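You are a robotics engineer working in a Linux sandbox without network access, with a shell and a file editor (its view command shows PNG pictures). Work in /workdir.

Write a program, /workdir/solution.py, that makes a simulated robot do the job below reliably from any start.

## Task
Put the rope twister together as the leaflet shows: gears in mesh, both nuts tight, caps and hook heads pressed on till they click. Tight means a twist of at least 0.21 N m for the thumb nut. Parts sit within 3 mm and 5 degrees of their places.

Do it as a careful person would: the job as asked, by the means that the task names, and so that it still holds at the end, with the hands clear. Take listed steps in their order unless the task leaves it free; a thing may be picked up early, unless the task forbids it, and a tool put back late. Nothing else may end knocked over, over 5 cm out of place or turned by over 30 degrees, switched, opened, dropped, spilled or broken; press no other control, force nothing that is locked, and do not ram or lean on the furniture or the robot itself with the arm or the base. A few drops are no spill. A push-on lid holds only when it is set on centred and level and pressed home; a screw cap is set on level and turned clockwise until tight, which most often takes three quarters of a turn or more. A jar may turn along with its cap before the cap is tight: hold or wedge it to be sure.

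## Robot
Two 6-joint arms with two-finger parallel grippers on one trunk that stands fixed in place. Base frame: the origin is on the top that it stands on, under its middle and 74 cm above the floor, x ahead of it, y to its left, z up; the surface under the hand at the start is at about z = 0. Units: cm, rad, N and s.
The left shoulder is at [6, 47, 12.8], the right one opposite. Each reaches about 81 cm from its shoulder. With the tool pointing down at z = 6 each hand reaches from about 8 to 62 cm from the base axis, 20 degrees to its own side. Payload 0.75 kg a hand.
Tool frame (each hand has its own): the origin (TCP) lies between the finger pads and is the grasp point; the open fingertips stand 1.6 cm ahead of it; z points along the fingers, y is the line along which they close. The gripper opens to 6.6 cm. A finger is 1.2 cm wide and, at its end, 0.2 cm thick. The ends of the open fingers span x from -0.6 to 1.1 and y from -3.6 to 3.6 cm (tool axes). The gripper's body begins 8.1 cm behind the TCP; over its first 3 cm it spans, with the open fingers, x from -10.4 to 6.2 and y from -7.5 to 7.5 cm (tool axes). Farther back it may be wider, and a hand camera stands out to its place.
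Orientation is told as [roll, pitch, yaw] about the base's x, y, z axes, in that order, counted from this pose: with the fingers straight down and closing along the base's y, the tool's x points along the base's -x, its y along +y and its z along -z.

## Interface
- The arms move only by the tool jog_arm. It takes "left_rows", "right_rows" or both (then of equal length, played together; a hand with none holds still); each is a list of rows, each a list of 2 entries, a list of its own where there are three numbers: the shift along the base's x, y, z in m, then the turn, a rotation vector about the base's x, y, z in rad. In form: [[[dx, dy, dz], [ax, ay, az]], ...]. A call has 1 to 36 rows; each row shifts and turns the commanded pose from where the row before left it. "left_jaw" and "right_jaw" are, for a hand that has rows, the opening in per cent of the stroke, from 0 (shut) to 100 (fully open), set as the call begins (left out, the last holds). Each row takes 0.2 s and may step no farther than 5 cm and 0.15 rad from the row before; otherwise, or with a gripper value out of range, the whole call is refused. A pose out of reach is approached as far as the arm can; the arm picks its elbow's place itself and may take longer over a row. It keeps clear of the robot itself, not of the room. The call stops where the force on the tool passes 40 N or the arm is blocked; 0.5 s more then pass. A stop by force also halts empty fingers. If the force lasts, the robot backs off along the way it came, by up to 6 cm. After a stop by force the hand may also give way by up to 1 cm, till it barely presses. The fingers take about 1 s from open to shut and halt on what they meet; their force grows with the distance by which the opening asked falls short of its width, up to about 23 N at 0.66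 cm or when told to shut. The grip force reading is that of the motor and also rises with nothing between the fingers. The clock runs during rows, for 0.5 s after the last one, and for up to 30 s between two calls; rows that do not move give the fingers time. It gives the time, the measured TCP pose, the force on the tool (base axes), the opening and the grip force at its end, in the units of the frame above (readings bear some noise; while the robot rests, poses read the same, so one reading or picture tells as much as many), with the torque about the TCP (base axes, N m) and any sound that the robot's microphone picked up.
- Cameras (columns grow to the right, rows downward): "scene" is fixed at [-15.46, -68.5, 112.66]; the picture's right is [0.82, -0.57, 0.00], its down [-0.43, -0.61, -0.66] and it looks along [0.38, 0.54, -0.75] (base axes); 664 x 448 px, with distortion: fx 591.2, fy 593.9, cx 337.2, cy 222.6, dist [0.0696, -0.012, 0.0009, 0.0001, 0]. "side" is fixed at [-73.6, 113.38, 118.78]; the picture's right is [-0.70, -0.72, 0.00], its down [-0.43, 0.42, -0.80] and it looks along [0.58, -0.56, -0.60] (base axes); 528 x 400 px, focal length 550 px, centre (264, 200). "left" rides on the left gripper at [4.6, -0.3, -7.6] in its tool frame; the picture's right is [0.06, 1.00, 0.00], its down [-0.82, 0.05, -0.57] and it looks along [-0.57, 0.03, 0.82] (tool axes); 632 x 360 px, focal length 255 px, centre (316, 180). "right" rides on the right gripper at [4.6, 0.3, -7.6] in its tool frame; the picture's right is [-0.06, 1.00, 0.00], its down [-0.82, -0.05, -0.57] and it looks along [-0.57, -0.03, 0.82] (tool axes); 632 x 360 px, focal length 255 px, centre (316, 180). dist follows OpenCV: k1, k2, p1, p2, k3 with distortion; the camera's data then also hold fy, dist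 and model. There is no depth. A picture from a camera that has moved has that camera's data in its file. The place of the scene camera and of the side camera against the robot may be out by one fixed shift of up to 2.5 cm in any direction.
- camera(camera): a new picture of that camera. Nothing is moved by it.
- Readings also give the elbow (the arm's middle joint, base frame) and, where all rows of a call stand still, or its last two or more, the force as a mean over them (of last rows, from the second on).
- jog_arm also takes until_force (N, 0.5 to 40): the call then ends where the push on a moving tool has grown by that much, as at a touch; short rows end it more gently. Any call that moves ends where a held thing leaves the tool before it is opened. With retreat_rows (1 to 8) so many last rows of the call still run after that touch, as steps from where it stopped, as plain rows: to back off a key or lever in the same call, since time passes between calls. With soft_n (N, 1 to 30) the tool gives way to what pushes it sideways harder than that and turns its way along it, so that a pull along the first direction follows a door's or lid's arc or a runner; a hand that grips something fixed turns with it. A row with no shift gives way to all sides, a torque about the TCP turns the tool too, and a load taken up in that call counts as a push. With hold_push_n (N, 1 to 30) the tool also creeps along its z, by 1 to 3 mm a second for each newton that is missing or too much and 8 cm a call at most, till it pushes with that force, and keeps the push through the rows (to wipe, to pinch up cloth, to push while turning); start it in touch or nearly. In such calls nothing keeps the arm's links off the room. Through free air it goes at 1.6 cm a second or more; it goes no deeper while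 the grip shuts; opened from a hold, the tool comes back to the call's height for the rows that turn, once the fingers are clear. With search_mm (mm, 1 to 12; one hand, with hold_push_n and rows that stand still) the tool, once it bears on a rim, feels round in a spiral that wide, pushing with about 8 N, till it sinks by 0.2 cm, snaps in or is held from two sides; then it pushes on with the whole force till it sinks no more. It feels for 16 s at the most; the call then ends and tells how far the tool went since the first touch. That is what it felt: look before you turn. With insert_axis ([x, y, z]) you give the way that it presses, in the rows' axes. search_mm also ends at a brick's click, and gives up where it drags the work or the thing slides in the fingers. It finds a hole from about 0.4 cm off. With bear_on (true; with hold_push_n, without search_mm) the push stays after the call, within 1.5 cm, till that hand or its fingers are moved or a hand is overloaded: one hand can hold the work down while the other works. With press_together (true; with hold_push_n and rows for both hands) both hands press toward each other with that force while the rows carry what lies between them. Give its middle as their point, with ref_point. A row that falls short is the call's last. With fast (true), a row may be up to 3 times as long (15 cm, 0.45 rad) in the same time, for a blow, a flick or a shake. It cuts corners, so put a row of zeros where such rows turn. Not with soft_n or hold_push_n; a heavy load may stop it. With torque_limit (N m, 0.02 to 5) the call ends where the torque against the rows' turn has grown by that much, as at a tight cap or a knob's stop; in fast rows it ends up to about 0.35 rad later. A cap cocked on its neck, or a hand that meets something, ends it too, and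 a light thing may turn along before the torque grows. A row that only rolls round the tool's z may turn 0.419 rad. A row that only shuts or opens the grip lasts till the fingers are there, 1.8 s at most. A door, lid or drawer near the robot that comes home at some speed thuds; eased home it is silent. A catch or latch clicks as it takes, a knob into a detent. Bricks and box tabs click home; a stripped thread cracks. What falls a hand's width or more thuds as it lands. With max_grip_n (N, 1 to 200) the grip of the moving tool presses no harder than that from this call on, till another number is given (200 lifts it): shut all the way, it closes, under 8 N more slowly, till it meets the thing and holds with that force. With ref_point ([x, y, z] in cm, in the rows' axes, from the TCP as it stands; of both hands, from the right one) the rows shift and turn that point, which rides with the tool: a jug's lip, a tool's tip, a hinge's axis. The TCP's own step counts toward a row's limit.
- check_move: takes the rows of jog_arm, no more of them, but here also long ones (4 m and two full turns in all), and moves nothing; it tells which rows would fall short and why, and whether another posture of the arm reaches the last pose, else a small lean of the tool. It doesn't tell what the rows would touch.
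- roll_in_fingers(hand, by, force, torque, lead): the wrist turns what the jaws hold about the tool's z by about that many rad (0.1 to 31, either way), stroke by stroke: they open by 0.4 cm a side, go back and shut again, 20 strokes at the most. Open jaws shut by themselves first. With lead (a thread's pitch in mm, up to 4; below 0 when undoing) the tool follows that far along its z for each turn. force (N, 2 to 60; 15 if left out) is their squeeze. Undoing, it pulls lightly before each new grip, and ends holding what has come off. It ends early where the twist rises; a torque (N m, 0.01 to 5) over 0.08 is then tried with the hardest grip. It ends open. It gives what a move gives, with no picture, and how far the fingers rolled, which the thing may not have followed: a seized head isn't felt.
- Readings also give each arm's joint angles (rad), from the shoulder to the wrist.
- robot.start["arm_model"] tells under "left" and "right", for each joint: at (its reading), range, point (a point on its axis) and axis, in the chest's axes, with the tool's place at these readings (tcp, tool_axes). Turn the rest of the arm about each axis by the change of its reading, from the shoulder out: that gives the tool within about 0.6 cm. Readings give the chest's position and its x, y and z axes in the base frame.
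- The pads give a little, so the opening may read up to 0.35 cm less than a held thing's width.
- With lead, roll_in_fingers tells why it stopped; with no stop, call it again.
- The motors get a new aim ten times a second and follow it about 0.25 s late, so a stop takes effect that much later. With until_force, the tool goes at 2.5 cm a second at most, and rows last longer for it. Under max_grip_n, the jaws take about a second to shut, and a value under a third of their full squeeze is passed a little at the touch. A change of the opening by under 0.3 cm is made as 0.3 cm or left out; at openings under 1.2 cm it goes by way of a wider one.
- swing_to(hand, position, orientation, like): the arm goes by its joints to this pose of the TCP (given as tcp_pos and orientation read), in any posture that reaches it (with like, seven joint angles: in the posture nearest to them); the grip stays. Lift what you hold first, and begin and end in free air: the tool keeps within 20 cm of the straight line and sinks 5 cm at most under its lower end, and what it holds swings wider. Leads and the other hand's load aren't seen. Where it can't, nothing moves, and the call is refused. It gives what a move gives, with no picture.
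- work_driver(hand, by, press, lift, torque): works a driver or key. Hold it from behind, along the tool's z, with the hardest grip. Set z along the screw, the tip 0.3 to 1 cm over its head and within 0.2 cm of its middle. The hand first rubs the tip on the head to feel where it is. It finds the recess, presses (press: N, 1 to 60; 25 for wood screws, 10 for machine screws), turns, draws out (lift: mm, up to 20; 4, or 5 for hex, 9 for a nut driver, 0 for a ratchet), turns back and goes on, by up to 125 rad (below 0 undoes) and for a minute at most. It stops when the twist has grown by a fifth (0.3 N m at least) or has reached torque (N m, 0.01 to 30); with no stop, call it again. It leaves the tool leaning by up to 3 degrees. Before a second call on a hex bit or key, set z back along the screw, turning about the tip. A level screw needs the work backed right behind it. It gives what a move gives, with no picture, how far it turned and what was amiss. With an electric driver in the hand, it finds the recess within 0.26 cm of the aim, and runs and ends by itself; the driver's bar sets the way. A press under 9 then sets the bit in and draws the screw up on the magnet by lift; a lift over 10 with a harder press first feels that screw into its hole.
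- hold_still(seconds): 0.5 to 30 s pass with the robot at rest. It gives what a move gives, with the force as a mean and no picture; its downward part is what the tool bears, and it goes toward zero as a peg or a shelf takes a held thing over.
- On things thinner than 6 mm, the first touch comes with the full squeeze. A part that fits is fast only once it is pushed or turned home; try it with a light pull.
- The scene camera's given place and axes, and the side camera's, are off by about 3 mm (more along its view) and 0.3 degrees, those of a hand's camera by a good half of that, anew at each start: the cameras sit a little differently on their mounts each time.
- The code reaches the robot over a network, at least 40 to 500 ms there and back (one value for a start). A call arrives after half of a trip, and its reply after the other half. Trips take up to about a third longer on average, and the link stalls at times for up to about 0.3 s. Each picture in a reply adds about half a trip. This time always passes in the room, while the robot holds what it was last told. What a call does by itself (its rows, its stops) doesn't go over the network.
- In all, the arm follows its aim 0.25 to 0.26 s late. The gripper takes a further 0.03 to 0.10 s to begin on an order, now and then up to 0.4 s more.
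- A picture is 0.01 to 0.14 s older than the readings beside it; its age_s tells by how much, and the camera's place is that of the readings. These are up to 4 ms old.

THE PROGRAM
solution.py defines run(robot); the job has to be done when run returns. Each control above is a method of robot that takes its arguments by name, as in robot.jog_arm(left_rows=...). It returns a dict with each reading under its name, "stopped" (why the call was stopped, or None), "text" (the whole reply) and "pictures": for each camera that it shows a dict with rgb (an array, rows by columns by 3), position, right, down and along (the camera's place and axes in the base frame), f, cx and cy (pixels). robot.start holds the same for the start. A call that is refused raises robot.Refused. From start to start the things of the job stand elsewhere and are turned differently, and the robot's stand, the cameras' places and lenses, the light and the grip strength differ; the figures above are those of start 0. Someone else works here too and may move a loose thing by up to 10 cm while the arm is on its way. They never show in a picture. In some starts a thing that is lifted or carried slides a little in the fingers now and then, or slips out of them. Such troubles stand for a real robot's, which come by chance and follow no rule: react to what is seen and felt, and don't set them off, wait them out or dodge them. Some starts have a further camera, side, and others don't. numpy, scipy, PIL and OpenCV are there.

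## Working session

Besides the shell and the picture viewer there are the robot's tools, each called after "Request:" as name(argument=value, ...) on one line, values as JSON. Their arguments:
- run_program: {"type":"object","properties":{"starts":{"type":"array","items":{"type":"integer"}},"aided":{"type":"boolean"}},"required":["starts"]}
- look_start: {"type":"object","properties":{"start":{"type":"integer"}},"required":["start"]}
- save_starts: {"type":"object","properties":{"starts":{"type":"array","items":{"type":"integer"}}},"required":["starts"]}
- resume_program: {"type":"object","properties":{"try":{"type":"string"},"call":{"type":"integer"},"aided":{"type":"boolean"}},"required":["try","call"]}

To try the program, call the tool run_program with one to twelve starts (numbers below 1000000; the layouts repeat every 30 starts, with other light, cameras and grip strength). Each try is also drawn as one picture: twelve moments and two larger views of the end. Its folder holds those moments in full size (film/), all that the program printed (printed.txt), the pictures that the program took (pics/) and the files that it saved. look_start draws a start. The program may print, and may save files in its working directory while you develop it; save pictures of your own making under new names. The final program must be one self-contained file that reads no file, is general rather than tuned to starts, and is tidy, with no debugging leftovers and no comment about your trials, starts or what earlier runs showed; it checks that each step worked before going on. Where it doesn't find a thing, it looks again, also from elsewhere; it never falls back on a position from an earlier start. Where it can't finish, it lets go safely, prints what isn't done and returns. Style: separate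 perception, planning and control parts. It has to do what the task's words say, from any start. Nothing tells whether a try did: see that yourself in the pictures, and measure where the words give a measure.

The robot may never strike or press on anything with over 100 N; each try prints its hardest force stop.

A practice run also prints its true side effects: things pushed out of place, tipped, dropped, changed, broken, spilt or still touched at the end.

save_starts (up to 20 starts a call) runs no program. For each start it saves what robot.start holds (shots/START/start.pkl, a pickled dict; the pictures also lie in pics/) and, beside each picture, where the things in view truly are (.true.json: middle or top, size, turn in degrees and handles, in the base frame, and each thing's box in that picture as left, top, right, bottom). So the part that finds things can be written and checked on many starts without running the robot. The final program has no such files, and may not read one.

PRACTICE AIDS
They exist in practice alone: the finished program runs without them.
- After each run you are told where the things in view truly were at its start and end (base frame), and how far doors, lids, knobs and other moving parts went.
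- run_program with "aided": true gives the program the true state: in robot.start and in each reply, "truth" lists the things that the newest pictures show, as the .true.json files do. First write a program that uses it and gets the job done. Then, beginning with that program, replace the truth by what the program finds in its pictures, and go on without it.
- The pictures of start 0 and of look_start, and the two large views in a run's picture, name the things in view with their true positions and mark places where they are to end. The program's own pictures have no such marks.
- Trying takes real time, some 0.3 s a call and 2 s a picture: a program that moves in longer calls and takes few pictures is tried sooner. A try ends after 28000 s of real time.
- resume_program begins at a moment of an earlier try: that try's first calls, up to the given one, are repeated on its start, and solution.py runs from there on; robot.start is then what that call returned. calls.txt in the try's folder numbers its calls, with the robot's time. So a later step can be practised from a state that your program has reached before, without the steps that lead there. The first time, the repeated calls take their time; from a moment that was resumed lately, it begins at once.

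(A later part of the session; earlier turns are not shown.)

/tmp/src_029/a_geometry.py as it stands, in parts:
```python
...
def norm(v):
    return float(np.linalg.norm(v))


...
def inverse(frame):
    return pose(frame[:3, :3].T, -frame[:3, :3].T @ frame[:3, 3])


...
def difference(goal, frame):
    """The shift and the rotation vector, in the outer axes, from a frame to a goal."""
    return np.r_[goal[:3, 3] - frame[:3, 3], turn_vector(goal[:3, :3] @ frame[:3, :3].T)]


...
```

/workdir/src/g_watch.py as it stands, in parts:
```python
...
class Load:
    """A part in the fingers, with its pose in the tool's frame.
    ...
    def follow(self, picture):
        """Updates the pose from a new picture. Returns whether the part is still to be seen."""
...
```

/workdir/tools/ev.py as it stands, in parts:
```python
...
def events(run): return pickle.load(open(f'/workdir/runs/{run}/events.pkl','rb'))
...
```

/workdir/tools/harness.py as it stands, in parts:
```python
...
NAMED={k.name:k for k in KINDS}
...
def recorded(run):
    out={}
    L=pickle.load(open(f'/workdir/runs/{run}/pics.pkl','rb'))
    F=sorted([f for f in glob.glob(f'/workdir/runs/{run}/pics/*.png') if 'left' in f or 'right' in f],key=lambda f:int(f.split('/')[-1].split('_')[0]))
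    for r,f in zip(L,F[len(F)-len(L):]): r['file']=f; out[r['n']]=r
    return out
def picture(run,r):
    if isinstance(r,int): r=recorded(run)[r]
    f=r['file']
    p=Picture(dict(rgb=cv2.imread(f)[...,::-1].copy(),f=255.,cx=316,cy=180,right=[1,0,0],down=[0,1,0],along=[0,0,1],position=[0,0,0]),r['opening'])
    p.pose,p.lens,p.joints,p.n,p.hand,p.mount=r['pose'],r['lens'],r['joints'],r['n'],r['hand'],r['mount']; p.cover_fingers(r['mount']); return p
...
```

```bash
cd /workdir; cat src/p_control.py
```

```text
# ======================================================================================
# Control: handling things
# ======================================================================================

class Handler:
    """Finds the parts, picks them up and sets them down, with one arm at work at a time."""

    def __init__(self, robot):
        self.fitter, self.helper = Arm(robot, "left"), Arm(robot, "right")
        self.bench = Bench()
        self.working, self.surveys, self.outdated = None, 0, True

    def look(self, arm):
        picture = arm.look()
        held = [(arm.load.kind.bulk, inverse(arm.load.mount) @ arm.load.pose)] if arm.load else []
        self.bench.sight_base(arm.calibration, picture, held)
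        return picture

    def move(self, arm, goal, opening=None):
        if self.working not in (None, arm):
            self.park(self.working)
        self.working = arm
        arm.travel(plan_route(arm, pulled_in(arm, goal), Room(self.bench)), opening=opening)

    def park(self, arm):
        self.move(arm, PARKS[arm.hand])
        self.working = None

    def find_mount(self, arm):
        for turned in (0.0, -0.8, 0.8):
            arm.travel([FINGER_VIEWS[arm.hand] @ upright(0, 0, 0, turned)])
            pictures = []
            for opening in (1.2, 3.0, arm.STROKE):
                arm.grip(opening)
                pictures.append(arm.look())
            if arm.calibration.learn_mount(pictures):
                return
        raise Trouble(f"the {arm.hand} camera does not show its fingers")

    def find_base(self, arm):
        for spot in BASE_SEARCH:
            arm.travel([viewpoint(arm, np.array(spot), 32, 0.6, 2.5)])
            if self.bench.find_base(arm.calibration, arm.look()):
                return
        raise Trouble("the base is not to be seen")

    def calibrate(self, arm):
        """Learns an arm's errors from pictures of the base, and returns these."""
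        self.find_mount(arm)
        if self.bench.base is None:
            self.find_base(arm)
        pictures = []
        for view in BASE_VIEWS[arm.hand]:
            tool = viewpoint(arm, apply(self.bench.base, [2, 0, 0]), *view)
            if arm.calibration.solve(tool) is not None:
                arm.travel([tool])
                pictures.append(self.look(arm))
        if arm.calibration.count < 3:
            raise Trouble(f"the {arm.hand} camera cannot make out the base")
        if arm is self.fitter:
            self.bench.base = arm.calibration.anchor() @ self.bench.base
        arm.travel([pulled_in(arm, raised(arm.tool, 6)), PARKS[arm.hand]])
        return [(arm, picture) for picture in pictures]

    def prepare(self):
        self.helper.travel([PARKS[self.helper.hand]])
        self.survey(self.calibrate(self.fitter) + self.calibrate(self.helper))

    def survey(self, taken=()):
        """Looks the whole table over for the parts that are still to be fitted."""
        bench, taken = self.bench, list(taken)
        for arm in (self.helper, self.fitter):
            for tool in survey_poses(arm, bench, Room(bench), self.surveys):
                self.move(arm, tool, arm.STROKE)
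                taken.append((arm, self.look(arm)))
        for arm, picture in taken:
            arm.calibration.locate(picture)
        bench.take_stock([picture for _, picture in taken],
                         [arm.calibration.footing() for arm in (self.fitter, self.helper)])
        self.surveys, self.outdated = self.surveys + 1, False

    def lose(self, thing=None):
        if thing in self.bench.loose:
            self.bench.loose.remove(thing)
        self.outdated = True
        return Trouble("a part is not where it should be")

    def watch_load(self, arm):
        """Takes a picture, and makes sure of the part in the fingers and of how it sits."""
        picture = self.look(arm)
        if not arm.holds(arm.load.kind) or not arm.load.follow(picture):
            raise self.lose()
        return picture

    def pick(self, grasp):
        """Picks a part up. Returns False, with nothing touched, if it has moved so that the grasp is in doubt."""
        thing, arm, kind = grasp.thing, grasp.arm, grasp.thing.kind
        planned, clear = thing.pose, kind.top - kind.grip[2] + 1.0
        self.move(arm, raised(planned @ grasp.hold, clear + 4), kind.width + OPENING_MARGIN)
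        if not find_again(thing, self.look(arm), 3.0, self.bench.blockers):
            raise self.lose(thing)
        if norm(difference(thing.pose, planned) * (1, 1, 0, 0, 0, 4)) > 1.2:
            return False
        arm.run_in(raised(thing.pose @ grasp.hold, clear))
        above = self.look(arm)
        if not find_again(thing, above, 0.8, self.bench.blockers):
            raise self.lose(thing)
        if arm.miss(raised(thing.pose @ grasp.hold, clear)) > 0.15:
            arm.settle(raised(thing.pose @ grasp.hold, clear), 0.15)
        stopped = arm.descend(thing.pose @ grasp.hold)
        fit, thing.pose = fit_pose(kind, [above, self.look(arm)], thing.pose, (0.3, 0.3, 0.1, 0.003, 0.003, 0.1),
                                   (4, 3, 2, 1.5, 1.5), self.bench.blockers)
        if fit.support < 0.35:
            raise self.lose(thing)
        if stopped or norm(difference(thing.pose @ grasp.hold, arm.tool)[:3] * (1, 1, 1.5)) > 0.6:
            raise Trouble(f"the fingers did not get round the {kind.name}")
        arm.grip(0)
        if not arm.holds(kind):
            raise Trouble(f"the fingers did not close on the {kind.name}")
        picture = self.look(arm)
        arm.load = Load(kind, inverse(arm.tool) @ pinched(thing, arm.tool, picture), picture, arm.calibration.mount())
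        self.bench.loose.remove(thing)
        escape = plan_escape(thing, arm, Room(self.bench))
        if escape.any():
            arm.glide(escape)
        arm.rise(4)
        self.watch_load(arm)
        return True

    def let_go(self, arm, height=5.0):
        arm.relax()
        arm.grip(arm.opening + RELEASE_MARGIN + 0.15)
        arm.load = None
        arm.rise(height)

    def set_down(self, arm, spot):
        self.move(arm, raised(spot, 4) @ inverse(arm.load.pose))
        self.watch_load(arm)
        arm.run_in(raised(spot, 1.2) @ inverse(arm.load.pose))
        if arm.sink(arm.held[2, 3] + 0.25) or arm.held[2, 3] > 0.7:
            self.bench.bare &= np.linalg.norm(TableMap.XY - spot[:2, 3], axis=-1) > 6
            self.outdated = True
            raise Trouble("something lies on the spot")
        self.bench.loose.append(Thing(arm.load.kind, upright(*arm.held[:2, 3], 0, yaw_of(arm.held))))
        self.let_go(arm)

    def fetch(self, seat, shunned):
        """Gets a part for a seat into the fitting hand, by way of a free spot if it lies awkwardly."""
        for _ in range(6):
            if self.outdated or not any(thing.kind is seat.kind for thing in self.bench.loose):
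                self.survey()
            options = [plan_grasp(seat, thing, self.fitter, self.helper, self.bench, shunned)
                       for thing in self.bench.loose if thing.kind is seat.kind]
            grasp = min(filter(None, options), key=lambda option: option.cost, default=None)
            if grasp is None:
                self.outdated = True
                raise Trouble(f"no {seat.kind.name} is to be seen within reach")
            try:
                picked = self.pick(grasp)
            except Trouble:
                shunned += [grasp.thing.pose @ grasp.hold] * (not self.outdated)
                raise
            if picked and grasp.spot is None:
                return
            if picked:
                self.set_down(grasp.arm, grasp.spot)
        raise Trouble(f"the {seat.kind.name} could not be brought to the fitting hand")

    def free_hand(self):
        """Leaves the working hand open and in the air, and what it held on the table."""
        arm = self.working
        if arm is None:
            return
        if arm.load and arm.holds(arm.load.kind):
            arm.relax()
            arm.rise(5)
            hold = inverse(arm.load.pose)
            spot = plan_spot(arm.load.kind, arm, hold, arm.tool[:2, 3], self.fitter, self.bench, Room(self.bench))[1]
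            if spot is not None:
                try:
                    return self.set_down(arm, spot)
                except Trouble:
                    self.outdated = True
        self.let_go(arm)


# ======================================================================================
# Control: the assembly
# ======================================================================================

class Assembler(Handler):
    """Puts the parts on their seats and fastens them."""

    STEPS, NUT_STEPS = 10, 28
    FEELERS = ((0, 0), (0, 0), (0.12, 0), (-0.12, 0), (0, 0.12), (0, -0.12))
    ROLL, NUT_OPENING, TIGHT, FIRM = 2.8, 4.5, 0.27, 0.33
    HARDEST_PUSH = 27.0

    def height(self):
        """The height of the held part's foot over the base's top."""
        return self.fitter.held[2, 3] - BASE_TOP

    def aim(self, seat, former=None):
        """The pose on its seat for the part as it is held now, turned like a former aim if there is one."""
        if former is not None and seat.kind.teeth and seat.kind is not CENTRE_GEAR:
            yaws = seat_yaws(seat, self.bench)
            return seat_pose(seat, self.bench, yaws[np.argmin(np.abs(wrap(yaws - yaw_of(former))))])
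        target = former
        if target is None:
            target = plan_seating(seat, inverse(self.fitter.load.pose), self.fitter, self.bench, Room(self.bench))
        if target is None:
            raise Trouble(f"the {seat.kind.name} sits too badly in the fingers")
        return target

    def line_up(self, seat, target, feeler):
        """Brings the held part right over its pin, by sight. Returns the aim."""
        arm = self.fitter
        for tries, gap in enumerate((1.5, 0.5, 0.5, 0.5, 0.5, 0.5)):
            over = upright(*feeler, seat.entry - seat.home + gap)
            arm.run_in(over @ target @ inverse(arm.load.pose))
            picture = self.watch_load(arm)
            if seat.kind in (SMALL_GEAR, CRANK_GEAR):
                follow_turn(self.bench.fitted_one(CENTRE_GEAR), picture, arm.load, self.bench)
            target = self.aim(seat, target)
            error = difference(over @ target, arm.held)
            if tries and max(norm(error[:2]), 4 * norm(error[3:])) < 0.06 + 0.015 * tries:
                break
        return target

    def lower(self, seat):
        """Slides the held part down its pin in stages. Returns whether it went all the way."""
        stages = [level for level in (seat.entry - 0.8, 0.5 * bool(seat.kind.teeth)) if level > seat.rest + 0.4]
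        for level, slack in [(level, 0.4) for level in stages] + [(seat.rest - 0.3, 0.55)]:
            if self.fitter.sink(self.height() - level) or self.height() > level + slack:
                return False
        return True

    def put_on(self, seat, shunned):
        """Puts a part on its pin and lets go. Returns whether it needs no further fastening."""
        arm = self.fitter
        self.fetch(seat, shunned)
        target = self.aim(seat)
        self.move(arm, raised(target, seat.entry - seat.home + 3.6) @ inverse(arm.load.pose))
        self.watch_load(arm)
        if arm.load.overlap < 0.6:
            raise Trouble(f"the {seat.kind.name} has slid in the fingers")
        for feeler in self.FEELERS:
            target = self.line_up(seat, target, feeler)
            if self.lower(seat):
                break
            arm.relax()
            arm.rise(max(seat.entry + 1.5 - self.height(), 0.5))
        else:
            raise Trouble(f"the {seat.kind.name} does not go onto its pin")
        fast = seat.rest == seat.home or seat.kind is CAP and self.press()
        if seat.kind is NUT:
            arm.roll(-self.ROLL, 0.25, torque_limit=0.12)
        self.let_go(arm)
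        return fast

    def press(self):
        """Pushes down harder and harder until something clicks. Returns whether it did."""
        arm, before = self.fitter, self.fitter.clicks
        for _ in range(12):
            if arm.sink(0.5) or arm.clicks > before or arm.push > self.HARDEST_PUSH:
                break
        return arm.clicks > before

    def press_on(self, seat, head, picture):
        """Presses a cap or a hook head home with the fingertips, which take a head's loop between them."""
        arm, top = self.fitter, head[2, 3] - BASE_TOP - seat.home + seat.kind.shape.height
        headings = Wire().yaw(picture, head) + np.array([0, np.pi]) if seat.kind is HOOK else HEADINGS
        over = plan_hover(seat, top + 2.7, arm, self.bench, Room(self.bench), 1.5, headings)
        self.move(arm, raised(over, 2), 1.5)
        arm.settle(over, 0.1)
        arm.sink(2.3)
        arm.grip(0)
        clicked = arm.opening < 0.6 and self.press()
        arm.relax()
        arm.grip(1.5)
        arm.rise(4)
        return clicked

    def tighten(self):
        """Turns on in small steps, over a lobe if the fingers slip. Returns whether the nut bore a tight twist."""
        arm, borne = self.fitter, 0.0
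        last = max(arm.command[5] - 0.85, -self.ROLL - 0.1)
        while borne < self.FIRM and arm.command[5] > last:
            before = arm.twist
            if arm.roll(arm.command[5] - 0.04, 0.02):
                break
            borne = max(borne, (before + arm.twist) / 2)
        return borne >= self.TIGHT

    def screw_on(self, nut, stroke):
        """Turns a nut down its stud by one stroke of the wrist. Returns whether it is tight."""
        arm = self.fitter
        arm.roll(self.ROLL - 0.2 * (stroke % 3), 0.4, opening=self.NUT_OPENING)
        goal = hand_pose(nut[:3, 3] + UP * (NUT.grip[2] + 0.15 + GRIP_CENTRE[2]), heading_of(arm.tool))
        arm.settle(raised(goal, 2), 0.15)
        if not arm.descend(goal):
            arm.grip(0)
        if not arm.holds(NUT):
            raise Trouble("the fingers did not close on the thumb nut")
        tight = bool(arm.roll(-self.ROLL, 0.2, torque_limit=0.12)) and self.tighten()
        arm.relax()
        arm.grip(self.NUT_OPENING)
        arm.rise(5)
        return tight

    def inspect(self, seat):
        """The pose of the part on a seat's pin, or None if three views show none, and the last picture."""
        arm, lowest = self.fitter, seat_pose(seat, self.bench)
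        for view in range(3):
            if view or self.working is not arm or not sees_from_above(arm, seat.kind, lowest):
                headings = HEADINGS[np.abs(wrap(HEADINGS - heading_of(arm.tool) - 2)) < 0.7] if view else HEADINGS
                over = plan_hover(seat, seat.kind.top + 3, arm, self.bench, Room(self.bench), arm.STROKE, headings)
                self.move(arm, over, arm.STROKE)
            picture = self.look(arm)
            seen = find_on_pin(seat.kind, picture, lowest, seat.entry - seat.home, self.bench.blockers)
            if seen is not None or not self.bench.missing()[seat.kind]:
                break
        return seen, picture

    def fill(self, seat):
        """Works on a seat until a picture shows its part home. A nut has to prove tight twice."""
        kind, seen, picture, shunned, troubles, proofs = seat.kind, None, None, [], [], 0
        for step in range(self.NUT_STEPS if kind is NUT else self.STEPS):
            try:
                if seen is None:
                    fast = self.put_on(seat, shunned)
                else:
                    fast = self.screw_on(seen, step) if kind is NUT else self.press_on(seat, seen, picture)
            except Trouble as trouble:
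                fast = seat.rest == seat.home
                troubles.append(trouble)
                self.free_hand()
            proofs = proofs + 1 if fast else 0
            seen, picture = self.inspect(seat)
            if seen is None:
                self.outdated |= self.bench.missing()[kind] > 0
            elif proofs > (kind is NUT) and seen[2, 3] - BASE_TOP < seat.home + 0.33:
                return self.bench.fitted.append(Thing(kind, seat_pose(seat, self.bench, yaw_of(seen))))
            elif seat.rest == seat.home or seen[2, 3] - BASE_TOP > seat.rest + 0.6:
                self.bench.loose.append(Thing(kind, seen))
                seen = None
            if len(troubles) >= self.STEPS:
                break
        raise Trouble(f"the {kind.name} would not go home" + (f" ({troubles[-1]})" if troubles else ""))

    def assemble(self):
        self.prepare()
        for seat in SEATS:
            self.fill(seat)

    def withdraw(self):
        """Puts down whatever is held and takes the working hand away."""
        for _ in range(3):
            with suppress(Trouble):
                if self.working is not None:
                    self.free_hand()
                    self.park(self.working)


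def run(robot):
    assembler = Assembler(robot)
    try:
        assembler.assemble()
    except Trouble as trouble:
        undone = [seat.kind.name for seat in SEATS[len(assembler.bench.fitted):]]
        print(f"Stopped: {trouble}. Not fitted: {', '.join(undone)}.")
    finally:
        assembler.withdraw()
```

```bash
cd /workdir; cat tools/tracing.py tools/harness.py tools/build.py tools/st.sh tools/core.py tools/drops.py tools/v.py tools/ev.py
```

```text
from harness import *
import functools
TN={'spacer':'plate spacer'}
def fmt(T): return '[%.2f %.2f %.2f] yaw %.0f tilt %.1f'%(*T[:3,3],np.degrees(yaw_of(T)),np.degrees(tilt_of(T)))
def mm(e): return '(%s|%s)'%(' '.join('%.1f'%(10*v) for v in e[:3]),' '.join('%.0f'%(1e3*v) for v in e[3:]))
def instrument(R):
    def truth(kind,T):
        c=[t for t in (R.truth or []) if t['name']==TN.get(kind.name,kind.name)]
        if not c: return ''
        t=min(c,key=lambda t:norm(np.array(t['centre'][:2])-T[:2,3])); return 'TRUE %s yaw %s tilt %s'%(t['centre'],t.get('yaw'),t.get('tilt'))
    def wrap_(owner,name,after=None,before=None):
        f=owner[name] if isinstance(owner,dict) else getattr(owner,name)
        @functools.wraps(f)
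        def g(*a,**k):
            b=before(*a,**k) if before else None
            r=f(*a,**k)
            if after: after(r,b,*a,**k)
            return r
        if isinstance(owner,dict): owner[name]=g
        else: setattr(owner,name,g)
    G=vars(core); S=R.say; R.events=[]; R.sup=R.sup2=R.peek=0
    def ev(tag,**k): R.events.append(dict(tag=tag,n=R.n,truth=R.truth,**k))
    def tinit(s,*a): Exception.__init__(s,*a); S('!! TROUBLE',*a)
    Trouble.__init__=tinit
    wrap_(G,'search_standing',after=lambda r,b,*a,**k:setattr(R,'sup',r[0].support if r else 0))
    wrap_(G,'find_again',before=lambda t,*a:t.pose,after=lambda r,b,t,p,*a:(S('  again',r,'%.2f'%R.sup,fmt(t.pose),mm(difference(t.pose,b)),truth(t.kind,t.pose)),ev('again',kind=t.kind.name,pose=t.pose,ok=r)))
    wrap_(G,'pinched',after=lambda r,b,t,tool,p:(S('  pinched',mm(difference(r,t.pose))),ev('pinched',kind=t.kind.name,pose=r,before=t.pose,tool=tool)))
    wrap_(Load,'__init__',after=lambda r,b,s,*a:S('  load %.0f'%s.amount,s.pose[:3,3].round(2),'bias',mm(difference(s.look,s.pose))))
    wrap_(Load,'fit',after=lambda r,b,s,*a:setattr(R,'sup',r[0]))
    wrap_(Load,'follow',before=lambda s,p:s.pose,after=lambda r,b,s,p:(S('  follow',r,'%.2f'%(R.sup/s.amount),mm(difference(s.pose,b)),fmt(p.pose@inverse(s.mount)@s.pose),truth(s.kind,p.pose@inverse(s.mount)@s.pose)),ev('follow',kind=s.kind.name,pose=p.pose@inverse(s.mount)@s.pose,ok=r)))
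    wrap_(Bench,'sight_base',before=lambda s,c,p,*a:p.pose,after=lambda r,b,s,c,p,*a:r and S('  sight',p.hand[0],mm(difference(p.pose,b))))
    wrap_(Bench,'take_stock',after=lambda r,b,s,*a:S('STOCK missing',{k.name:n for k,n in s.missing().items() if n},'leaflet',s.leaflet is not None and s.leaflet[:2,3],' '.join('%s%s'%(t.kind.name[:2],t.xy.round().astype(int)) for t in s.loose)))
    wrap_(Handler,'pick',before=lambda s,g:S('PICK',g.thing.kind.name,g.arm.hand,fmt(g.thing.pose),'lean %.2f cost %.1f'%(tilt_of(-g.hold),g.cost),'' if g.spot is None else 'spot '+fmt(g.spot)))
    wrap_(Handler,'set_down',before=lambda s,a,spot:S('SETDOWN',fmt(spot)))
    wrap_(Assembler,'line_up',after=lambda r,b,s,seat,t,f:S('  lined',f,mm(difference(s.fitter.held,raised(r,seat.entry-seat.home+.5)))) or setattr(R,'target',r))
    wrap_(Assembler,'lower',after=lambda r,b,s,seat:S('LOWER',seat.kind.name,r,'h %.2f'%(s.height()-seat.rest),mm(difference(s.fitter.held,R.target))))
    wrap_(Assembler,'press',after=lambda r,b,s:S('PRESS',r,s.fitter.reply['left_force']))
    wrap_(Wire,'yaw',after=lambda r,b,s,p,h:S('  wire %.0f'%np.degrees(r),truth(HOOK,h)))
    def rolled(r,b,s,*a,**k):
        S('  roll J6 %.2f twist %.2f op %.2f'%(s.joints[5],s.twist,s.opening),'lag %.0f'%(1e3*(s.command[5]-s.joints[5])))
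        if getattr(R,'peek',0) and (r or abs(a[1])<.1): R.camera(camera='scene'); S('    ',truth(NUT,s.tool))
    wrap_(Arm,'roll',after=rolled)
    wrap_(Assembler,'tighten',after=lambda r,b,s:S('TIGHTEN',r))
    wrap_(G,'fit_pose',after=lambda r,b,*a,**k:setattr(R,'sup2',max(getattr(R,'sup2',0),r[0].support)))
    wrap_(G,'fit_pose',after=lambda r,b,k,pics,*a,**kw:len(pics)>1 and S('  down',k.name,'%.2f'%r[0].support))
    wrap_(G,'find_on_pin',before=lambda *a:setattr(R,'sup2',0))
    wrap_(Arm,'run_in',after=lambda r,b,s,g:S('   miss',mm(difference(s.tool,g)),'%.2f'%s.calibration.stretch(g)))
    wrap_(Arm,'descend',after=lambda r,b,s,g:S('   descended',mm(difference(s.tool,g)),'%.2f'%s.calibration.stretch(g)))
    wrap_(Assembler,'inspect',after=lambda r,b,s,seat:(S('INSPECT',seat.kind.name,'none' if r[0] is None else 'h %.2f tilt %.1f'%(r[0][2,3]-BASE_TOP-seat.home,np.degrees(tilt_of(r[0]))),'%.2f'%R.sup2,truth(seat.kind,seat_pose(seat,s.bench))),ev('inspect',kind=seat.kind.name,pose=r[0],base=s.bench.base,seat=SEATS.index(seat))))
    wrap_(Assembler,'fill',after=lambda r,b,s,seat:checkpoint(s,R,'filled %d %s'%(len(s.bench.fitted),seat.kind.name)))
    wrap_(Assembler,'prepare',after=lambda r,b,s:checkpoint(s,R,'prepared'))
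def traced(resume=None,peek=0,upto=None):
    def go(robot):
        def main(R):
            instrument(R); R.peek=peek
            if upto: core.SEATS=SEATS[:upto]
            if resume:
                a=undump('/workdir/runs/%s/ck/%d.pkl'%resume,R)
                Assembler.__init__=lambda s,robot:s.__dict__.update(a.__dict__)
                Assembler.assemble=lambda s:[s.fill(seat) for seat in core.SEATS[len(s.bench.fitted):]]
            try: core.run(R)
            finally: pickle.dump(R.events,open('events.pkl','wb'))
        guarded(main,robot,resume[1] if resume else 0)
    return go
import core, pickle, io, os, time, traceback, re, glob, json
from core import *
class Logged:
    def __init__(s,robot,first=0):
        s.r=robot; s.start=robot.start; s.Refused=robot.Refused; s.n=first; s.f=open('log.txt','w',buffering=1); s.truth=robot.start.get('truth'); s.t0=time.time(); s.pics=[]; s.moves=[]
    def say(s,*a): print(*a,file=s.f)
    def __getattr__(s,name):
        fn=getattr(s.r,name)
        def call(**kw):
            s.n+=1
            try: a=fn(**kw)
            except s.Refused as e: s.say('#',s.n,name,'REFUSED',e); raise
            if a.get('truth'): s.truth=a['truth']
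            s.last=a
            if name=='camera': return a
            s.moves.append((s.n,name,kw,{k:v for k,v in a.items() if k not in('pictures','text')}))
            h=kw.get('hand') or ('left' if 'left_rows' in kw else 'right' if 'right_rows' in kw else 'left')
            o={k:(round(v,2) if isinstance(v,float) else v) for k,v in kw.items() if not k.endswith('rows') and k!='hand'}
            extra=' | '.join(l for l in a['text'].split('\n') if l.strip() and not re.match(r'(left_|right_|t:|chest)',l) and 'joints allow' not in l)
            if name=='check_move': s.say('#',s.n,'check',extra[:300]); return a
            rows=kw.get(h+'_rows',[])
            s.say('#',s.n,'t%.0f'%a['t'],name[:4],h[0],len(rows),np.round(100*np.sum([r[0] for r in rows],0),2) if rows else '',o or '','->',a[h+'_tcp_pos'],'F',a[h+'_force'],'op',a[h+'_opening'],a['stopped'] or '',extra[:400])
            return a
        return call
NAMED={k.name:k for k in KINDS}
def dump(obj,path,R):
    class P(pickle.Pickler):
        def persistent_id(s,o):
            if o is R: return 'robot'
            if isinstance(o,Kind): return o.name
    P(open(path,'wb')).dump(obj)
def undump(path,R=None):
    class U(pickle.Unpickler):
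        def persistent_load(s,p): return R if p=='robot' else NAMED[p]
    return U(open(path,'rb')).load()
def checkpoint(obj,R,tag=''):
    os.makedirs('ck',exist_ok=True); dump(obj,'ck/%d.pkl'%R.n,R); R.say('== checkpoint',R.n,tag,'real %.0f cpu %.0f'%(time.time()-R.t0,time.process_time()))
def record_pictures(R):
    look=Arm.look; loc=Calibration.locate
    def look2(s):
        p=look(s); p.n=R.n; p.hand=s.hand; R.pics.append(dict(n=R.n,hand=s.hand,opening=p.opening,joints=p.joints,pose=p.pose,lens=p.lens,mount=s.calibration.mount())); p.rec=R.pics[-1]; return p
    def loc2(s,p):
        loc(s,p)
        if hasattr(p,'rec'): p.rec.update(pose=p.pose,lens=p.lens,mount=s.mount())
    Arm.look=look2; Calibration.locate=loc2
def guarded(fn,robot,first=0):
    cv2.setNumThreads(1)
    R=Logged(robot,first); record_pictures(R)
    try: fn(R)
    except Exception: R.say(traceback.format_exc()); print(traceback.format_exc()[-300:])
    finally: pickle.dump(R.pics,open('pics.pkl','wb')); pickle.dump(R.moves,open('moves.pkl','wb')); R.say('real %.0f cpu %.0f'%(time.time()-R.t0,time.process_time()))
def recorded(run):
    out={}
    L=pickle.load(open(f'/workdir/runs/{run}/pics.pkl','rb'))
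    F=sorted([f for f in glob.glob(f'/workdir/runs/{run}/pics/*.png') if 'left' in f or 'right' in f],key=lambda f:int(f.split('/')[-1].split('_')[0]))
    for r,f in zip(L,F[len(F)-len(L):]): r['file']=f; out[r['n']]=r
    return out
def picture(run,r):
    if isinstance(r,int): r=recorded(run)[r]
    f=r['file']
    p=Picture(dict(rgb=cv2.imread(f)[...,::-1].copy(),f=255.,cx=316,cy=180,right=[1,0,0],down=[0,1,0],along=[0,0,1],position=[0,0,0]),r['opening'])
    p.pose,p.lens,p.joints,p.n,p.hand,p.mount=r['pose'],r['lens'],r['joints'],r['n'],r['hand'],r['mount']; p.cover_fingers(r['mount']); return p
def dots(im,p,S,T,col=(255,0,0),blockers=(),s=1):
    for u in visible_edges(p,S,inverse(p.pose)@T,blockers)[1]: cv2.circle(im,tuple(np.rint(((u+.5)*s-.5)*16).astype(int)),10,col,-1,cv2.LINE_AA,4)
def snap(p,items,name,s=2):
    im=cv2.resize(np.ascontiguousarray(p.rgb[...,::-1]),None,fx=s,fy=s,interpolation=cv2.INTER_CUBIC)
    for (S,T),c in zip(items,[(255,0,0),(0,0,255),(0,255,0),(255,0,255)]*9): dots(im,p,S,T,c,s=s)
    cv2.imwrite(name,im)
import glob,sys
out=''.join(open(f).read() for f in sorted(glob.glob('/workdir/src/[a-z]_*.py')))
open(sys.argv[1] if len(sys.argv)>1 else '/workdir/solution.py','w').write(out)
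print(len(out.splitlines()),'lines; long:',[i+1 for i,l in enumerate(out.splitlines()) if len(l)>120])
#!/bin/bash
# status of a batch: st.sh NNN
cd /workdir/runs; for d in $1_*; do echo "$d: $(grep -c '^#' $d/log.txt) calls; $(grep '== checkpoint' $d/log.txt | tail -1 | cut -d' ' -f3-) ; troubles $(grep -c '!!' $d/log.txt) lowerfail $(grep -c 'LOWER.*False' $d/log.txt) stocks $(grep -c STOCK $d/log.txt) $(grep -c Traceback $d/log.txt | sed 's/^0$//')"; done
import os; os.environ["OPENBLAS_NUM_THREADS"]="1"
import glob,pickle,sys
import numpy as np
np.set_printoptions(precision=3,suppress=True,linewidth=200)
for _f in sorted(glob.glob('/workdir/src/[a-z]_*.py')): exec(compile(open(_f).read(),_f,'exec'),globals())
from mont import mont
from ed import load,draw
from tracing import *
def run(robot):
    start=int(os.getcwd().split('start')[-1]); rng=np.random.default_rng(start)
    k=[0,2,4,5,7,7,8,9,10,12,14,3][start%12]
    def main(R):
        instrument(R); a=Assembler(R); S=R.say; scenes=[]
        def shoot(arm,point,kind,tag):
            ns=[]
            for tool in close_poses(arm,point,Room(a.bench)):
                a.move(arm,tool,6.6); ns.append(a.look(arm).n)
            checkpoint(a,R,tag); scenes.append(dict(kind=kind.name,ns=ns,point=point,truth=R.truth,ck=R.n,tag=tag)); pickle.dump(scenes,open('scenes.pkl','wb'))
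        def true(kind,xy):
            R.camera(camera='scene'); c=[t for t in R.truth if t['name']==TN.get(kind.name,kind.name)]
            return min(c,key=lambda t:norm(np.array(t['centre'][:2])-xy)) if c else None
        a.prepare()
        for seat in SEATS[:k]: a.fill(seat)
        seat=SEATS[k]; arm=a.fitter; a.fetch(seat,[]); target=a.aim(seat)
        off=polar(rng.uniform(.3,2.5),rng.uniform(0,7)); goal=upright(*off,seat.entry-seat.home+rng.uniform(1,3))@target@inverse(arm.load.pose)
        a.move(arm,raised(goal,2)); arm.run_in(goal); arm.grip(arm.opening+.5); arm.load=None; arm.rise(7)
        t=true(seat.kind,target[:2,3]); S('DROP base',seat.kind.name,off,t and (t['centre'],t.get('tilt')))
        shoot(arm,apply(a.bench.base,[2,0,1.5]),seat.kind,'base')
        if t and t['centre'][2]<3.3 and not TableMap.inside(a.bench.base,BASE_OUTLINE[0],BASE_OUTLINE[2])[TableMap.cells(np.array(t['centre'][:2]))]: shoot(arm,np.r_[t['centre'][:2],1.],seat.kind,'table')
        things=list(a.bench.loose); rng.shuffle(things); done=0
        for thing in things:
            room=Room(a.bench,thing); opts=[g for h in (a.fitter,a.helper) for g in grasps(thing,h,room,(0.,))[:1] if g.cost<1]
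            if not opts or done>=5: continue
            g=opts[0]; arm=g.arm
            try:
                if not a.pick(g): continue
                arm.rise(rng.uniform(1,4)); d=polar(12,bearing(thing.xy,(24,24) if arm is a.fitter else (24,-24))+rng.normal(0,.5))
                tipped=done>=3
                if tipped: arm.travel([arm.tool@nudge(np.r_[0,0,0,0,rng.choice([-.6,.6]),0])])
                path=arm.paced([arm.solve(pulled_in(arm,upright(*d)@arm.tool))],4.0)
                arm.play(path,arm.opening+.5); arm.load=None; arm.rise(5)
            except Trouble: a.free_hand(); continue
            done+=1; t=true(thing.kind,thing.xy); S('DROP','tipped' if tipped else 'table',thing.kind.name,thing.xy.round(1),t and (t['centre'],t.get('tilt')))
            if t and (t.get('tilt') or 0)>10: shoot(arm,np.r_[t['centre'][:2],1.],thing.kind,'table')
        a.outdated=True; checkpoint(a,R,'end')
    guarded(main,robot)
import sys; sys.path.insert(0,'/workdir/tools')
from harness import *
def grid(items,out,cols=2,s=1):
    ims=[]
    for run,n in items:
        r=recorded(run)[n]; im=cv2.imread(r['file']); cv2.putText(im,'%s %d'%(run,n),(5,15),0,.5,(0,0,255),1); ims.append(cv2.resize(im,None,fx=s,fy=s,interpolation=cv2.INTER_CUBIC))
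    while len(ims)%cols: ims.append(ims[0]*0)
    cv2.imwrite(out,np.vstack([np.hstack(ims[i:i+cols]) for i in range(0,len(ims),cols)]))
if __name__=='__main__':
    it=[]
    for a in sys.argv[1:]:
        run,ns=a.split(':'); it+=[(run,int(n)) for n in ns.split(',')]
    grid(it,'/tmp/v.png')
from harness import *
def events(run): return pickle.load(open(f'/workdir/runs/{run}/events.pkl','rb'))
def crop(p,T,items=(),size=100,s=3,label=''):
    u=p.pixels([T[:3,3]])[0]; M=np.array([[s,0,s*(size/2-u[0])],[0,s,s*(size/2-u[1])]])
    im=cv2.warpAffine(np.ascontiguousarray(p.rgb[...,::-1]),M,(int(size*s),)*2,flags=cv2.INTER_CUBIC)
    for (S,X),c in zip(items,[(255,0,0),(0,0,255),(0,255,0)]*9):
        for v in visible_edges(p,S,inverse(p.pose)@X)[1]: cv2.circle(im,tuple(np.rint((v*s+M[:,2])*16).astype(int)),12,c,-1,cv2.LINE_AA,4)
    cv2.putText(im,label,(3,14),0,.5,(0,255,255),1); return im
```

View /workdir/start0/pics/000_scene.png

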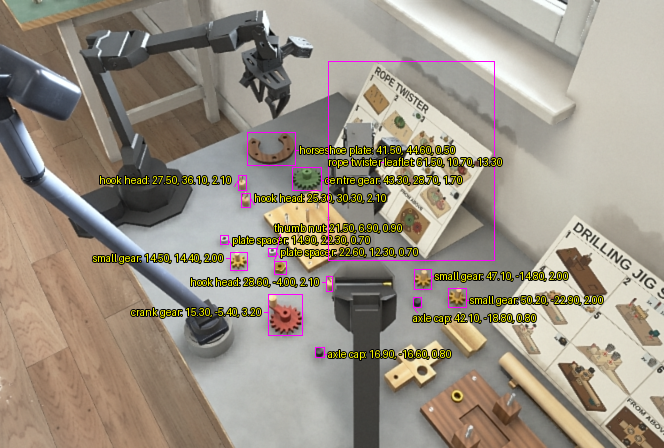

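```bash
cd /workdir; grep -n -A14 "PICK small" runs/033_start45/log.txt | grep -v "^[0-9]*-#" | cut -c1-200 | head -30; echo; grep -n "follow\|LOWER\|!!\|INSPECT" runs/033_start45/log.txt | cut -c1-190 | sed -n 1,60p
```

```text
174:PICK small gear left [25.75 -4.87 0.00] yaw 13 tilt 0.0 lean 0.00 cost 0.6 
176-  sight l (0.2 -0.4 -0.6|1 1 -0)
177-  again True 0.95 [25.66 -5.05 0.07] yaw 13 tilt 0.1 (-0.9 -1.7 0.7|-1 1 -1) TRUE [26.1, -4.7, 2.0] yaw 58.0 tilt 0
179-   miss (0.3 1.1 -35.3|72 3 -5) 0.94
180-  again True 0.93 [25.68 -5.03 0.07] yaw 13 tilt 0.3 (0.1 0.2 0.1|-3 -3 0) TRUE [26.1, -4.7, 2.0] yaw 58.0 tilt 0
182-   miss (0.2 -0.6 0.1|-2 -3 2) 0.94
184-   descended (-0.7 0.1 0.6|-1 -4 4) 0.93
185-  down small gear 0.93
187-  pinched (0.4 1.0 -0.2|2 4 -3)
188-  load 137 [0.49 0.   3.03] bias (0.0 0.0 -0.3|-1 -4 0)
--
266:PICK small gear left [44.30 5.68 0.00] yaw 44 tilt 0.0 lean 0.00 cost 0.8 
268-  sight l (-0.1 0.0 0.0|-0 -0 -0)
269-  again True 0.94 [44.24 5.72 0.02] yaw 44 tilt 0.2 (-0.6 0.4 0.2|3 0 3) TRUE [44.5, 6.2, 2.0] yaw 89.0 tilt 0
271-   miss (-1.4 2.4 -25.2|37 39 -7) 0.95
272-  sight l (0.0 -0.0 0.0|0 -1 0)
273-  again True 0.93 [44.21 5.71 0.06] yaw 43 tilt 0.2 (-0.3 -0.1 0.4|-2 3 -6) TRUE [44.5, 6.2, 2.0] yaw 89.0 tilt 0
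275-   miss (2.1 -1.4 0.9|-2 -3 4) 0.95
277-   miss (-1.4 0.4 -0.9|1 1 -2) 0.95
279-   descended (-1.1 0.4 0.9|1 -1 -1) 0.94
280-  sight l (-0.0 0.0 0.0|-0 -0 0)
--
395:PICK small gear left [37.05 27.94 0.00] yaw 12 tilt 0.0 lean 0.00 cost 0.0 
397-  sight l (0.0 -0.0 -0.0|0 0 0)
398-  again True 0.91 [37.00 27.82 -0.03] yaw 12 tilt 0.1 (-0.6 -1.2 -0.3|1 -0 -1) TRUE [37.1, 28.2, 2.0] yaw -123.0 tilt 0
400-   miss (0.8 -1.3 -8.7|25 7 -6) 0.65
401-  sight l (0.0 -0.0 0.0|0 0 0)
402-  again True 0.97 [36.99 27.84 0.06] yaw 11 tilt 0.1 (-0.1 0.1 0.9|-1 2 -3) TRUE [37.1, 28.2, 2.0] yaw -123.0 tilt 0
404-   miss (-1.0 0.4 0.1|-1 -6 4) 0.65
406-   descended (-0.9 0.2 0.3|3 -1 2) 0.63

80:!! TROUBLE a part is not where it should be
90:INSPECT centre gear none 0.10 TRUE [42.4, 28.2, 1.7] yaw -3.0 tilt 0
147:  follow True 0.98 (-0.0 0.0 -0.0|-0 -1 -1) [42.29 27.43 4.35] yaw 16 tilt 0.4 TRUE [42.4, 27.9, 6.0] yaw -3.0 tilt 0
150:  follow True 0.97 (-0.1 0.1 0.2|1 0 -2) [34.64 14.49 10.28] yaw 60 tilt 1.1 TRUE [34.8, 14.9, 11.9] yaw 40.0 tilt 1
154:  follow True 0.96 (0.0 0.0 -0.0|-4 -1 -0) [34.58 14.26 7.58] yaw 60 tilt 1.8 TRUE [34.8, 14.6, 9.2] yaw 41.0 tilt 2
158:  follow True 0.98 (0.0 -0.0 -0.0|1 1 0) [34.18 14.41 6.69] yaw 60 tilt 0.3 TRUE [34.4, 14.8, 8.3] yaw 40.0 tilt 0
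162:  follow True 0.98 (-0.0 0.0 0.1|-1 -0 -1) [34.32 14.35 6.63] yaw 60 tilt 0.4 TRUE [34.5, 14.8, 8.3] yaw 40.0 tilt 0
167:LOWER centre gear True h 0.04 (0.1 0.3 0.4|10 -3 -3)
172:INSPECT centre gear h -0.10 tilt 0.4 0.96 TRUE [34.5, 14.8, 3.5] yaw 40.0 tilt 0
191:  follow True 0.95 (0.0 0.0 -0.3|-3 -6 -3) [25.66 -5.05 4.52] yaw 13 tilt 1.0 TRUE [26.1, -4.7, 6.5] yaw 58.0 tilt 1
194:  follow True 0.48 (1.6 1.2 14.7|-17 -112 9) [38.33 11.90 5.08] yaw -167 tilt 4.3 TRUE [38.8, 12.0, 8.4] yaw -141.0 tilt 4
198:  follow True 0.43 (1.8 -0.3 -4.6|3 2 14) [38.62 11.93 3.43] yaw -167 tilt 2.4 TRUE [39.5, 11.9, 6.3] yaw -140.0 tilt 8
202:  follow True 0.57 (1.7 0.2 -4.4|-6 0 -5) [38.72 11.78 3.79] yaw -166 tilt 0.4 TRUE [39.6, 11.8, 6.2] yaw -139.0 tilt 7
206:LOWER small gear False h 0.43 (1.1 -0.1 4.3|-2 -14 7)
212:  follow True 0.46 (-0.4 -6.3 17.4|49 -203 25) [38.30 11.21 2.62] yaw -166 tilt 11.9 TRUE [39.6, 11.8, 6.7] yaw -139.0 tilt 15
216:  follow True 0.56 (1.5 0.7 -4.8|1 -90 -13) [38.82 11.73 3.80] yaw -165 tilt 5.4 TRUE [40.8, 11.6, 7.3] yaw -137.0 tilt 26
220:  follow True 0.71 (0.8 0.1 -3.0|-6 0 -6) [38.74 11.77 3.62] yaw -166 tilt 0.6 TRUE [41.0, 11.5, 6.6] yaw -136.0 tilt 32
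224:LOWER small gear True h -0.24 (-4.7 -0.1 -2.4|21 10 2)
233:INSPECT small gear none 0.41 TRUE [40.5, 11.5, 4.4] yaw -137.0 tilt 31
288:  follow True 1.02 (-0.2 -0.1 0.7|1 -2 4) [44.40 5.48 4.51] yaw 43 tilt 0.5 TRUE [44.7, 6.0, 6.6] yaw 89.0 tilt 0
291:  follow True 0.92 (-0.1 0.1 0.1|-2 6 -2) [38.87 11.59 6.78] yaw -166 tilt 4.6 TRUE [39.1, 11.9, 8.8] yaw -121.0 tilt 4
295:  follow True 0.98 (0.7 -0.0 -0.7|0 13 4) [38.61 11.92 2.92] yaw -166 tilt 3.4 TRUE [38.9, 12.3, 4.9] yaw -121.0 tilt 3
299:  follow True 1.04 (-0.0 0.1 -0.1|-3 -1 -5) [38.76 11.85 2.84] yaw -166 tilt 0.3 TRUE [39.0, 12.3, 4.8] yaw -120.0 tilt 0
303:  follow True 1.01 (-0.1 -0.1 0.1|3 -1 2) [38.77 11.59 3.37] yaw -166 tilt 0.3 TRUE [39.0, 12.1, 5.3] yaw -120.0 tilt 0
307:  follow True 1.02 (0.1 0.0 -0.2|-0 -1 -1) [38.70 11.82 3.44] yaw -166 tilt 0.2 TRUE [38.9, 12.3, 5.4] yaw -120.0 tilt 0
311:  follow True 1.01 (0.0 -0.0 -0.1|0 -1 -0) [38.74 11.67 3.39] yaw -166 tilt 0.3 TRUE [39.0, 12.1, 5.3] yaw -120.0 tilt 0
314:LOWER small gear False h 0.97 (0.7 -1.1 9.7|1 -3 3)
320:  follow True 0.96 (1.0 0.1 -0.6|-4 34 6) [38.85 11.74 4.46] yaw -166 tilt 1.7 TRUE [39.1, 12.1, 6.3] yaw -121.0 tilt 2
324:  follow True 1.03 (-0.1 -0.1 0.5|-3 8 4) [38.62 11.71 3.39] yaw -166 tilt 0.9 TRUE [38.9, 12.2, 5.3] yaw -121.0 tilt 1
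328:  follow True 0.38 (-0.6 -0.4 0.6|12 -10 21) [38.69 11.66 3.39] yaw -167 tilt 1.4 TRUE [38.9, 12.2, 5.3] yaw -140.0 tilt 1
332:  follow True 0.41 (-0.2 0.1 1.0|-1 9 -2) [38.85 11.75 3.20] yaw -166 tilt 0.5 TRUE [39.0, 12.3, 5.2] yaw -139.0 tilt 1
335:LOWER small gear False h 1.06 (1.2 -0.0 10.6|7 1 2)
341:  follow False 0.44 (0.0 0.0 0.0|0 0 0) [38.89 11.61 4.35] yaw -166 tilt 0.4 TRUE [39.0, 12.1, 6.4] yaw -139.0 tilt 1
342:!! TROUBLE a part is not where it should be
348:  follow True 0.59 (0.9 0.3 -1.0|1 10 141) [37.09 27.68 5.56] yaw -176 tilt 0.4 TRUE [37.2, 28.1, 7.5] yaw -131.0 tilt 0
361:INSPECT small gear none 0.29 TRUE [41.9, 11.3, 3.8] yaw -122.0 tilt 0
414:  follow True 0.89 (-0.2 0.0 0.4|-2 -0 1) [37.07 27.62 4.41] yaw 11 tilt 0.5 TRUE [37.2, 28.0, 6.4] yaw -123.0 tilt 0
417:  follow True 0.96 (0.0 0.1 -0.1|-1 -0 -4) [38.88 11.62 7.31] yaw 14 tilt 1.0 TRUE [39.1, 12.1, 9.2] yaw -120.0 tilt 1
421:  follow True 0.95 (0.2 -0.0 -0.5|-1 -1 4) [38.80 11.88 3.94] yaw 14 tilt 0.6 TRUE [39.0, 12.3, 5.8] yaw -121.0 tilt 1
425:  follow True 0.92 (0.0 -0.1 0.1|2 2 2) [38.79 11.67 3.34] yaw 14 tilt 0.2 TRUE [39.0, 12.1, 5.2] yaw -120.0 tilt 0
429:LOWER small gear True h 0.09 (-0.1 -0.3 0.9|-1 -7 6)
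434:INSPECT small gear h 0.05 tilt 0.1 0.94 TRUE [39.0, 12.1, 3.8] yaw -120.0 tilt 0
452:  follow True 0.98 (-0.4 -0.1 0.8|3 4 -1) [41.03 -21.67 3.85] yaw 24 tilt 0.5 TRUE [41.6, -21.2, 6.0] yaw 159.0 tilt 0
456:  follow True 1.14 (-0.1 -0.1 6.3|0 -3 -63) [21.23 0.26 4.42] yaw 61 tilt 1.3 TRUE [21.6, 0.5, 6.5] yaw -164.0 tilt 1
484:  follow True 0.99 (0.1 0.1 -0.6|-3 -9 -4) [21.02 -0.40 4.70] yaw 57 tilt 0.8 TRUE [21.4, -0.1, 6.7] yaw -167.0 tilt 0
487:  follow True 0.96 (-0.1 -0.1 0.5|1 6 5) [34.07 19.16 7.06] yaw 89 tilt 0.9 TRUE [34.3, 19.5, 8.9] yaw -136.0 tilt 1
491:  follow True 0.99 (0.1 -0.0 -0.3|0 -1 1) [34.32 19.20 5.01] yaw 89 tilt 0.4 TRUE [34.5, 19.6, 6.9] yaw -135.0 tilt 0
495:  follow True 0.98 (-0.1 0.1 0.3|-3 3 -2) [34.26 19.56 3.37] yaw 89 tilt 0.3 TRUE [34.5, 19.9, 5.3] yaw -135.0 tilt 0
499:LOWER small gear True h 0.09 (-0.3 0.2 0.9|-2 -4 4)
504:INSPECT small gear h -0.04 tilt 0.2 0.95 TRUE [34.5, 19.9, 3.8] yaw -135.0 tilt 0
542:!! TROUBLE no small gear is to be seen within reach
548:INSPECT small gear none 0.19 TRUE [39.0, 12.1, 3.8] yaw -120.0 tilt 0
581:!! TROUBLE no small gear is to be seen within reach
591:INSPECT small gear none 0.17 TRUE [39.0, 12.1, 3.8] yaw -120.0 tilt 0
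626:!! TROUBLE no small gear is to be seen within reach
632:INSPECT small gear none 0.18 TRUE [39.0, 12.1, 3.8] yaw -120.0 tilt 0
665:!! TROUBLE no small gear is to be seen within reach
671:INSPECT small gear none 0.18 TRUE [39.0, 12.1, 3.8] yaw -120.0 tilt 0
706:!! TROUBLE no small gear is to be seen within reach
716:INSPECT small gear none 0.16 TRUE [39.0, 12.1, 3.8] yaw -120.0 tilt 0
```

```bash
cd /workdir
cat > tools/foll.py <<'E'
# replays the in-hand tracking of logged runs offline
import sys; sys.path.insert(0,'/workdir/tools')
from ev import *
import collections
def episodes(run):
    rec=recorded(run); out=[]
    for e in events(run):
        if e['tag']=='pinched': out.append(dict(run=run,kind=NAMED[e['kind']],n=e['n'],held=inverse(e['tool'])@e['pose'],seq=[]))
        elif e['tag']=='follow': out[-1]['seq'].append(e)
    return rec,out
if __name__=='__main__':
    st=collections.defaultdict(list)
    for run in sys.argv[1:]:
        rec,eps=episodes(run)
        for ep in eps:
            p=picture(run,rec[ep['n']]); L=Load(ep['kind'],ep['held'],p,p.mount)
            for e in ep['seq']:
                q=picture(run,rec[e['n']]); a,look=L.fit(q,L.look,(4,3,2,1.5,1.5)); b=L.pose; t=time.time(); ok=L.follow(q); t=time.time()-t
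                d=difference(L.pose,b); st[ep['kind'].name].append((a/L.amount,L.amount))
                if a<.7*L.amount or norm(d[:3])>.25 or not ok: print(run,e['n'],ep['kind'].name,'%.2f of %.0f'%(a/L.amount,L.amount),ok,'%.2f'%(L.fit(q,L.look,(1.5,))[0]/L.amount),(10*d[:3]).round(1),(1e3*d[3:]).round(),'%.1fs'%t)
    for k,v in st.items(): v=np.array(v); print(k,len(v),np.percentile(v[:,0],[0,2,10,50]).round(2),'amount',np.percentile(v[:,1],[0,50]).round())
E
time python3 tools/foll.py $(cd runs; ls -d 030_* 029_*) 2>&1 | tail -70
```

```text
029_start14 340 horseshoe plate 0.13 of 107 True 0.46 [-0.5  8.9 20.6] [-107. -215.   27.] 0.2s
030_start13 96 centre gear 0.23 of 253 True 1.08 [-0.3  0.4 15.4] [-14. -10. -55.] 0.2s
030_start15 194 small gear 0.47 of 124 True 0.56 [-0.4  3.7 -1.9] [-51. -88.  48.] 0.1s
030_start15 196 small gear 0.55 of 124 True 0.96 [ 0.3 -3.3  2.8] [ 28. 105. 197.] 0.1s
030_start20 119 small gear 0.38 of 131 True 1.00 [-0.3 -0.1  0.7] [  -1.    4. -142.] 0.1s
030_start20 578 axle cap 1.01 of 19 True 1.07 [ 1.6 -0.2 -4.6] [  4. -22.   2.] 0.0s
030_start23 588 axle cap 1.15 of 20 True 1.15 [ 1.7 -0.1 -2.2] [ 1. 40.  0.] 0.0s
030_start23 592 axle cap 1.06 of 20 True 1.06 [ 1.9  0.  -2.4] [-2. 44.  0.] 0.0s
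030_start24 529 thumb nut 0.97 of 108 True 0.93 [ 1.4 -0.5 -2. ] [ 7. 17.  2.] 0.0s
030_start27 205 small gear 0.47 of 132 True 1.20 [ 1.2 -0.1  2.2] [-14.  -8. -53.] 0.1s
030_start27 344 horseshoe plate 1.16 of 114 True 1.15 [-3.1  0.1  0.9] [ -1.  -6. -78.] 0.0s
030_start27 618 axle cap 0.61 of 30 True 0.68 [ 0.5 -0.  -1. ] [ 2. -2.  1.] 0.1s
centre gear 60 [0.23 0.88 0.97 1.03] amount [215. 249.]
small gear 227 [0.38 0.8  0.9  0.97] amount [ 96. 126.]
crank gear 67 [0.92 0.94 0.95 1.  ] amount [198. 295.]
spacer 112 [0.73 0.74 0.83 0.94] amount [32. 45.]
horseshoe plate 53 [0.13 0.92 0.96 1.  ] amount [101. 117.]
thumb nut 163 [0.82 0.84 0.91 0.98] amount [79. 92.]
axle cap 158 [0.61 0.73 0.82 1.04] amount [10. 26.]
hook head 190 [0.8  0.84 0.91 1.03] amount [11. 33.]
real	0m32.927s
user	0m31.571s
sys	0m0.498s
```

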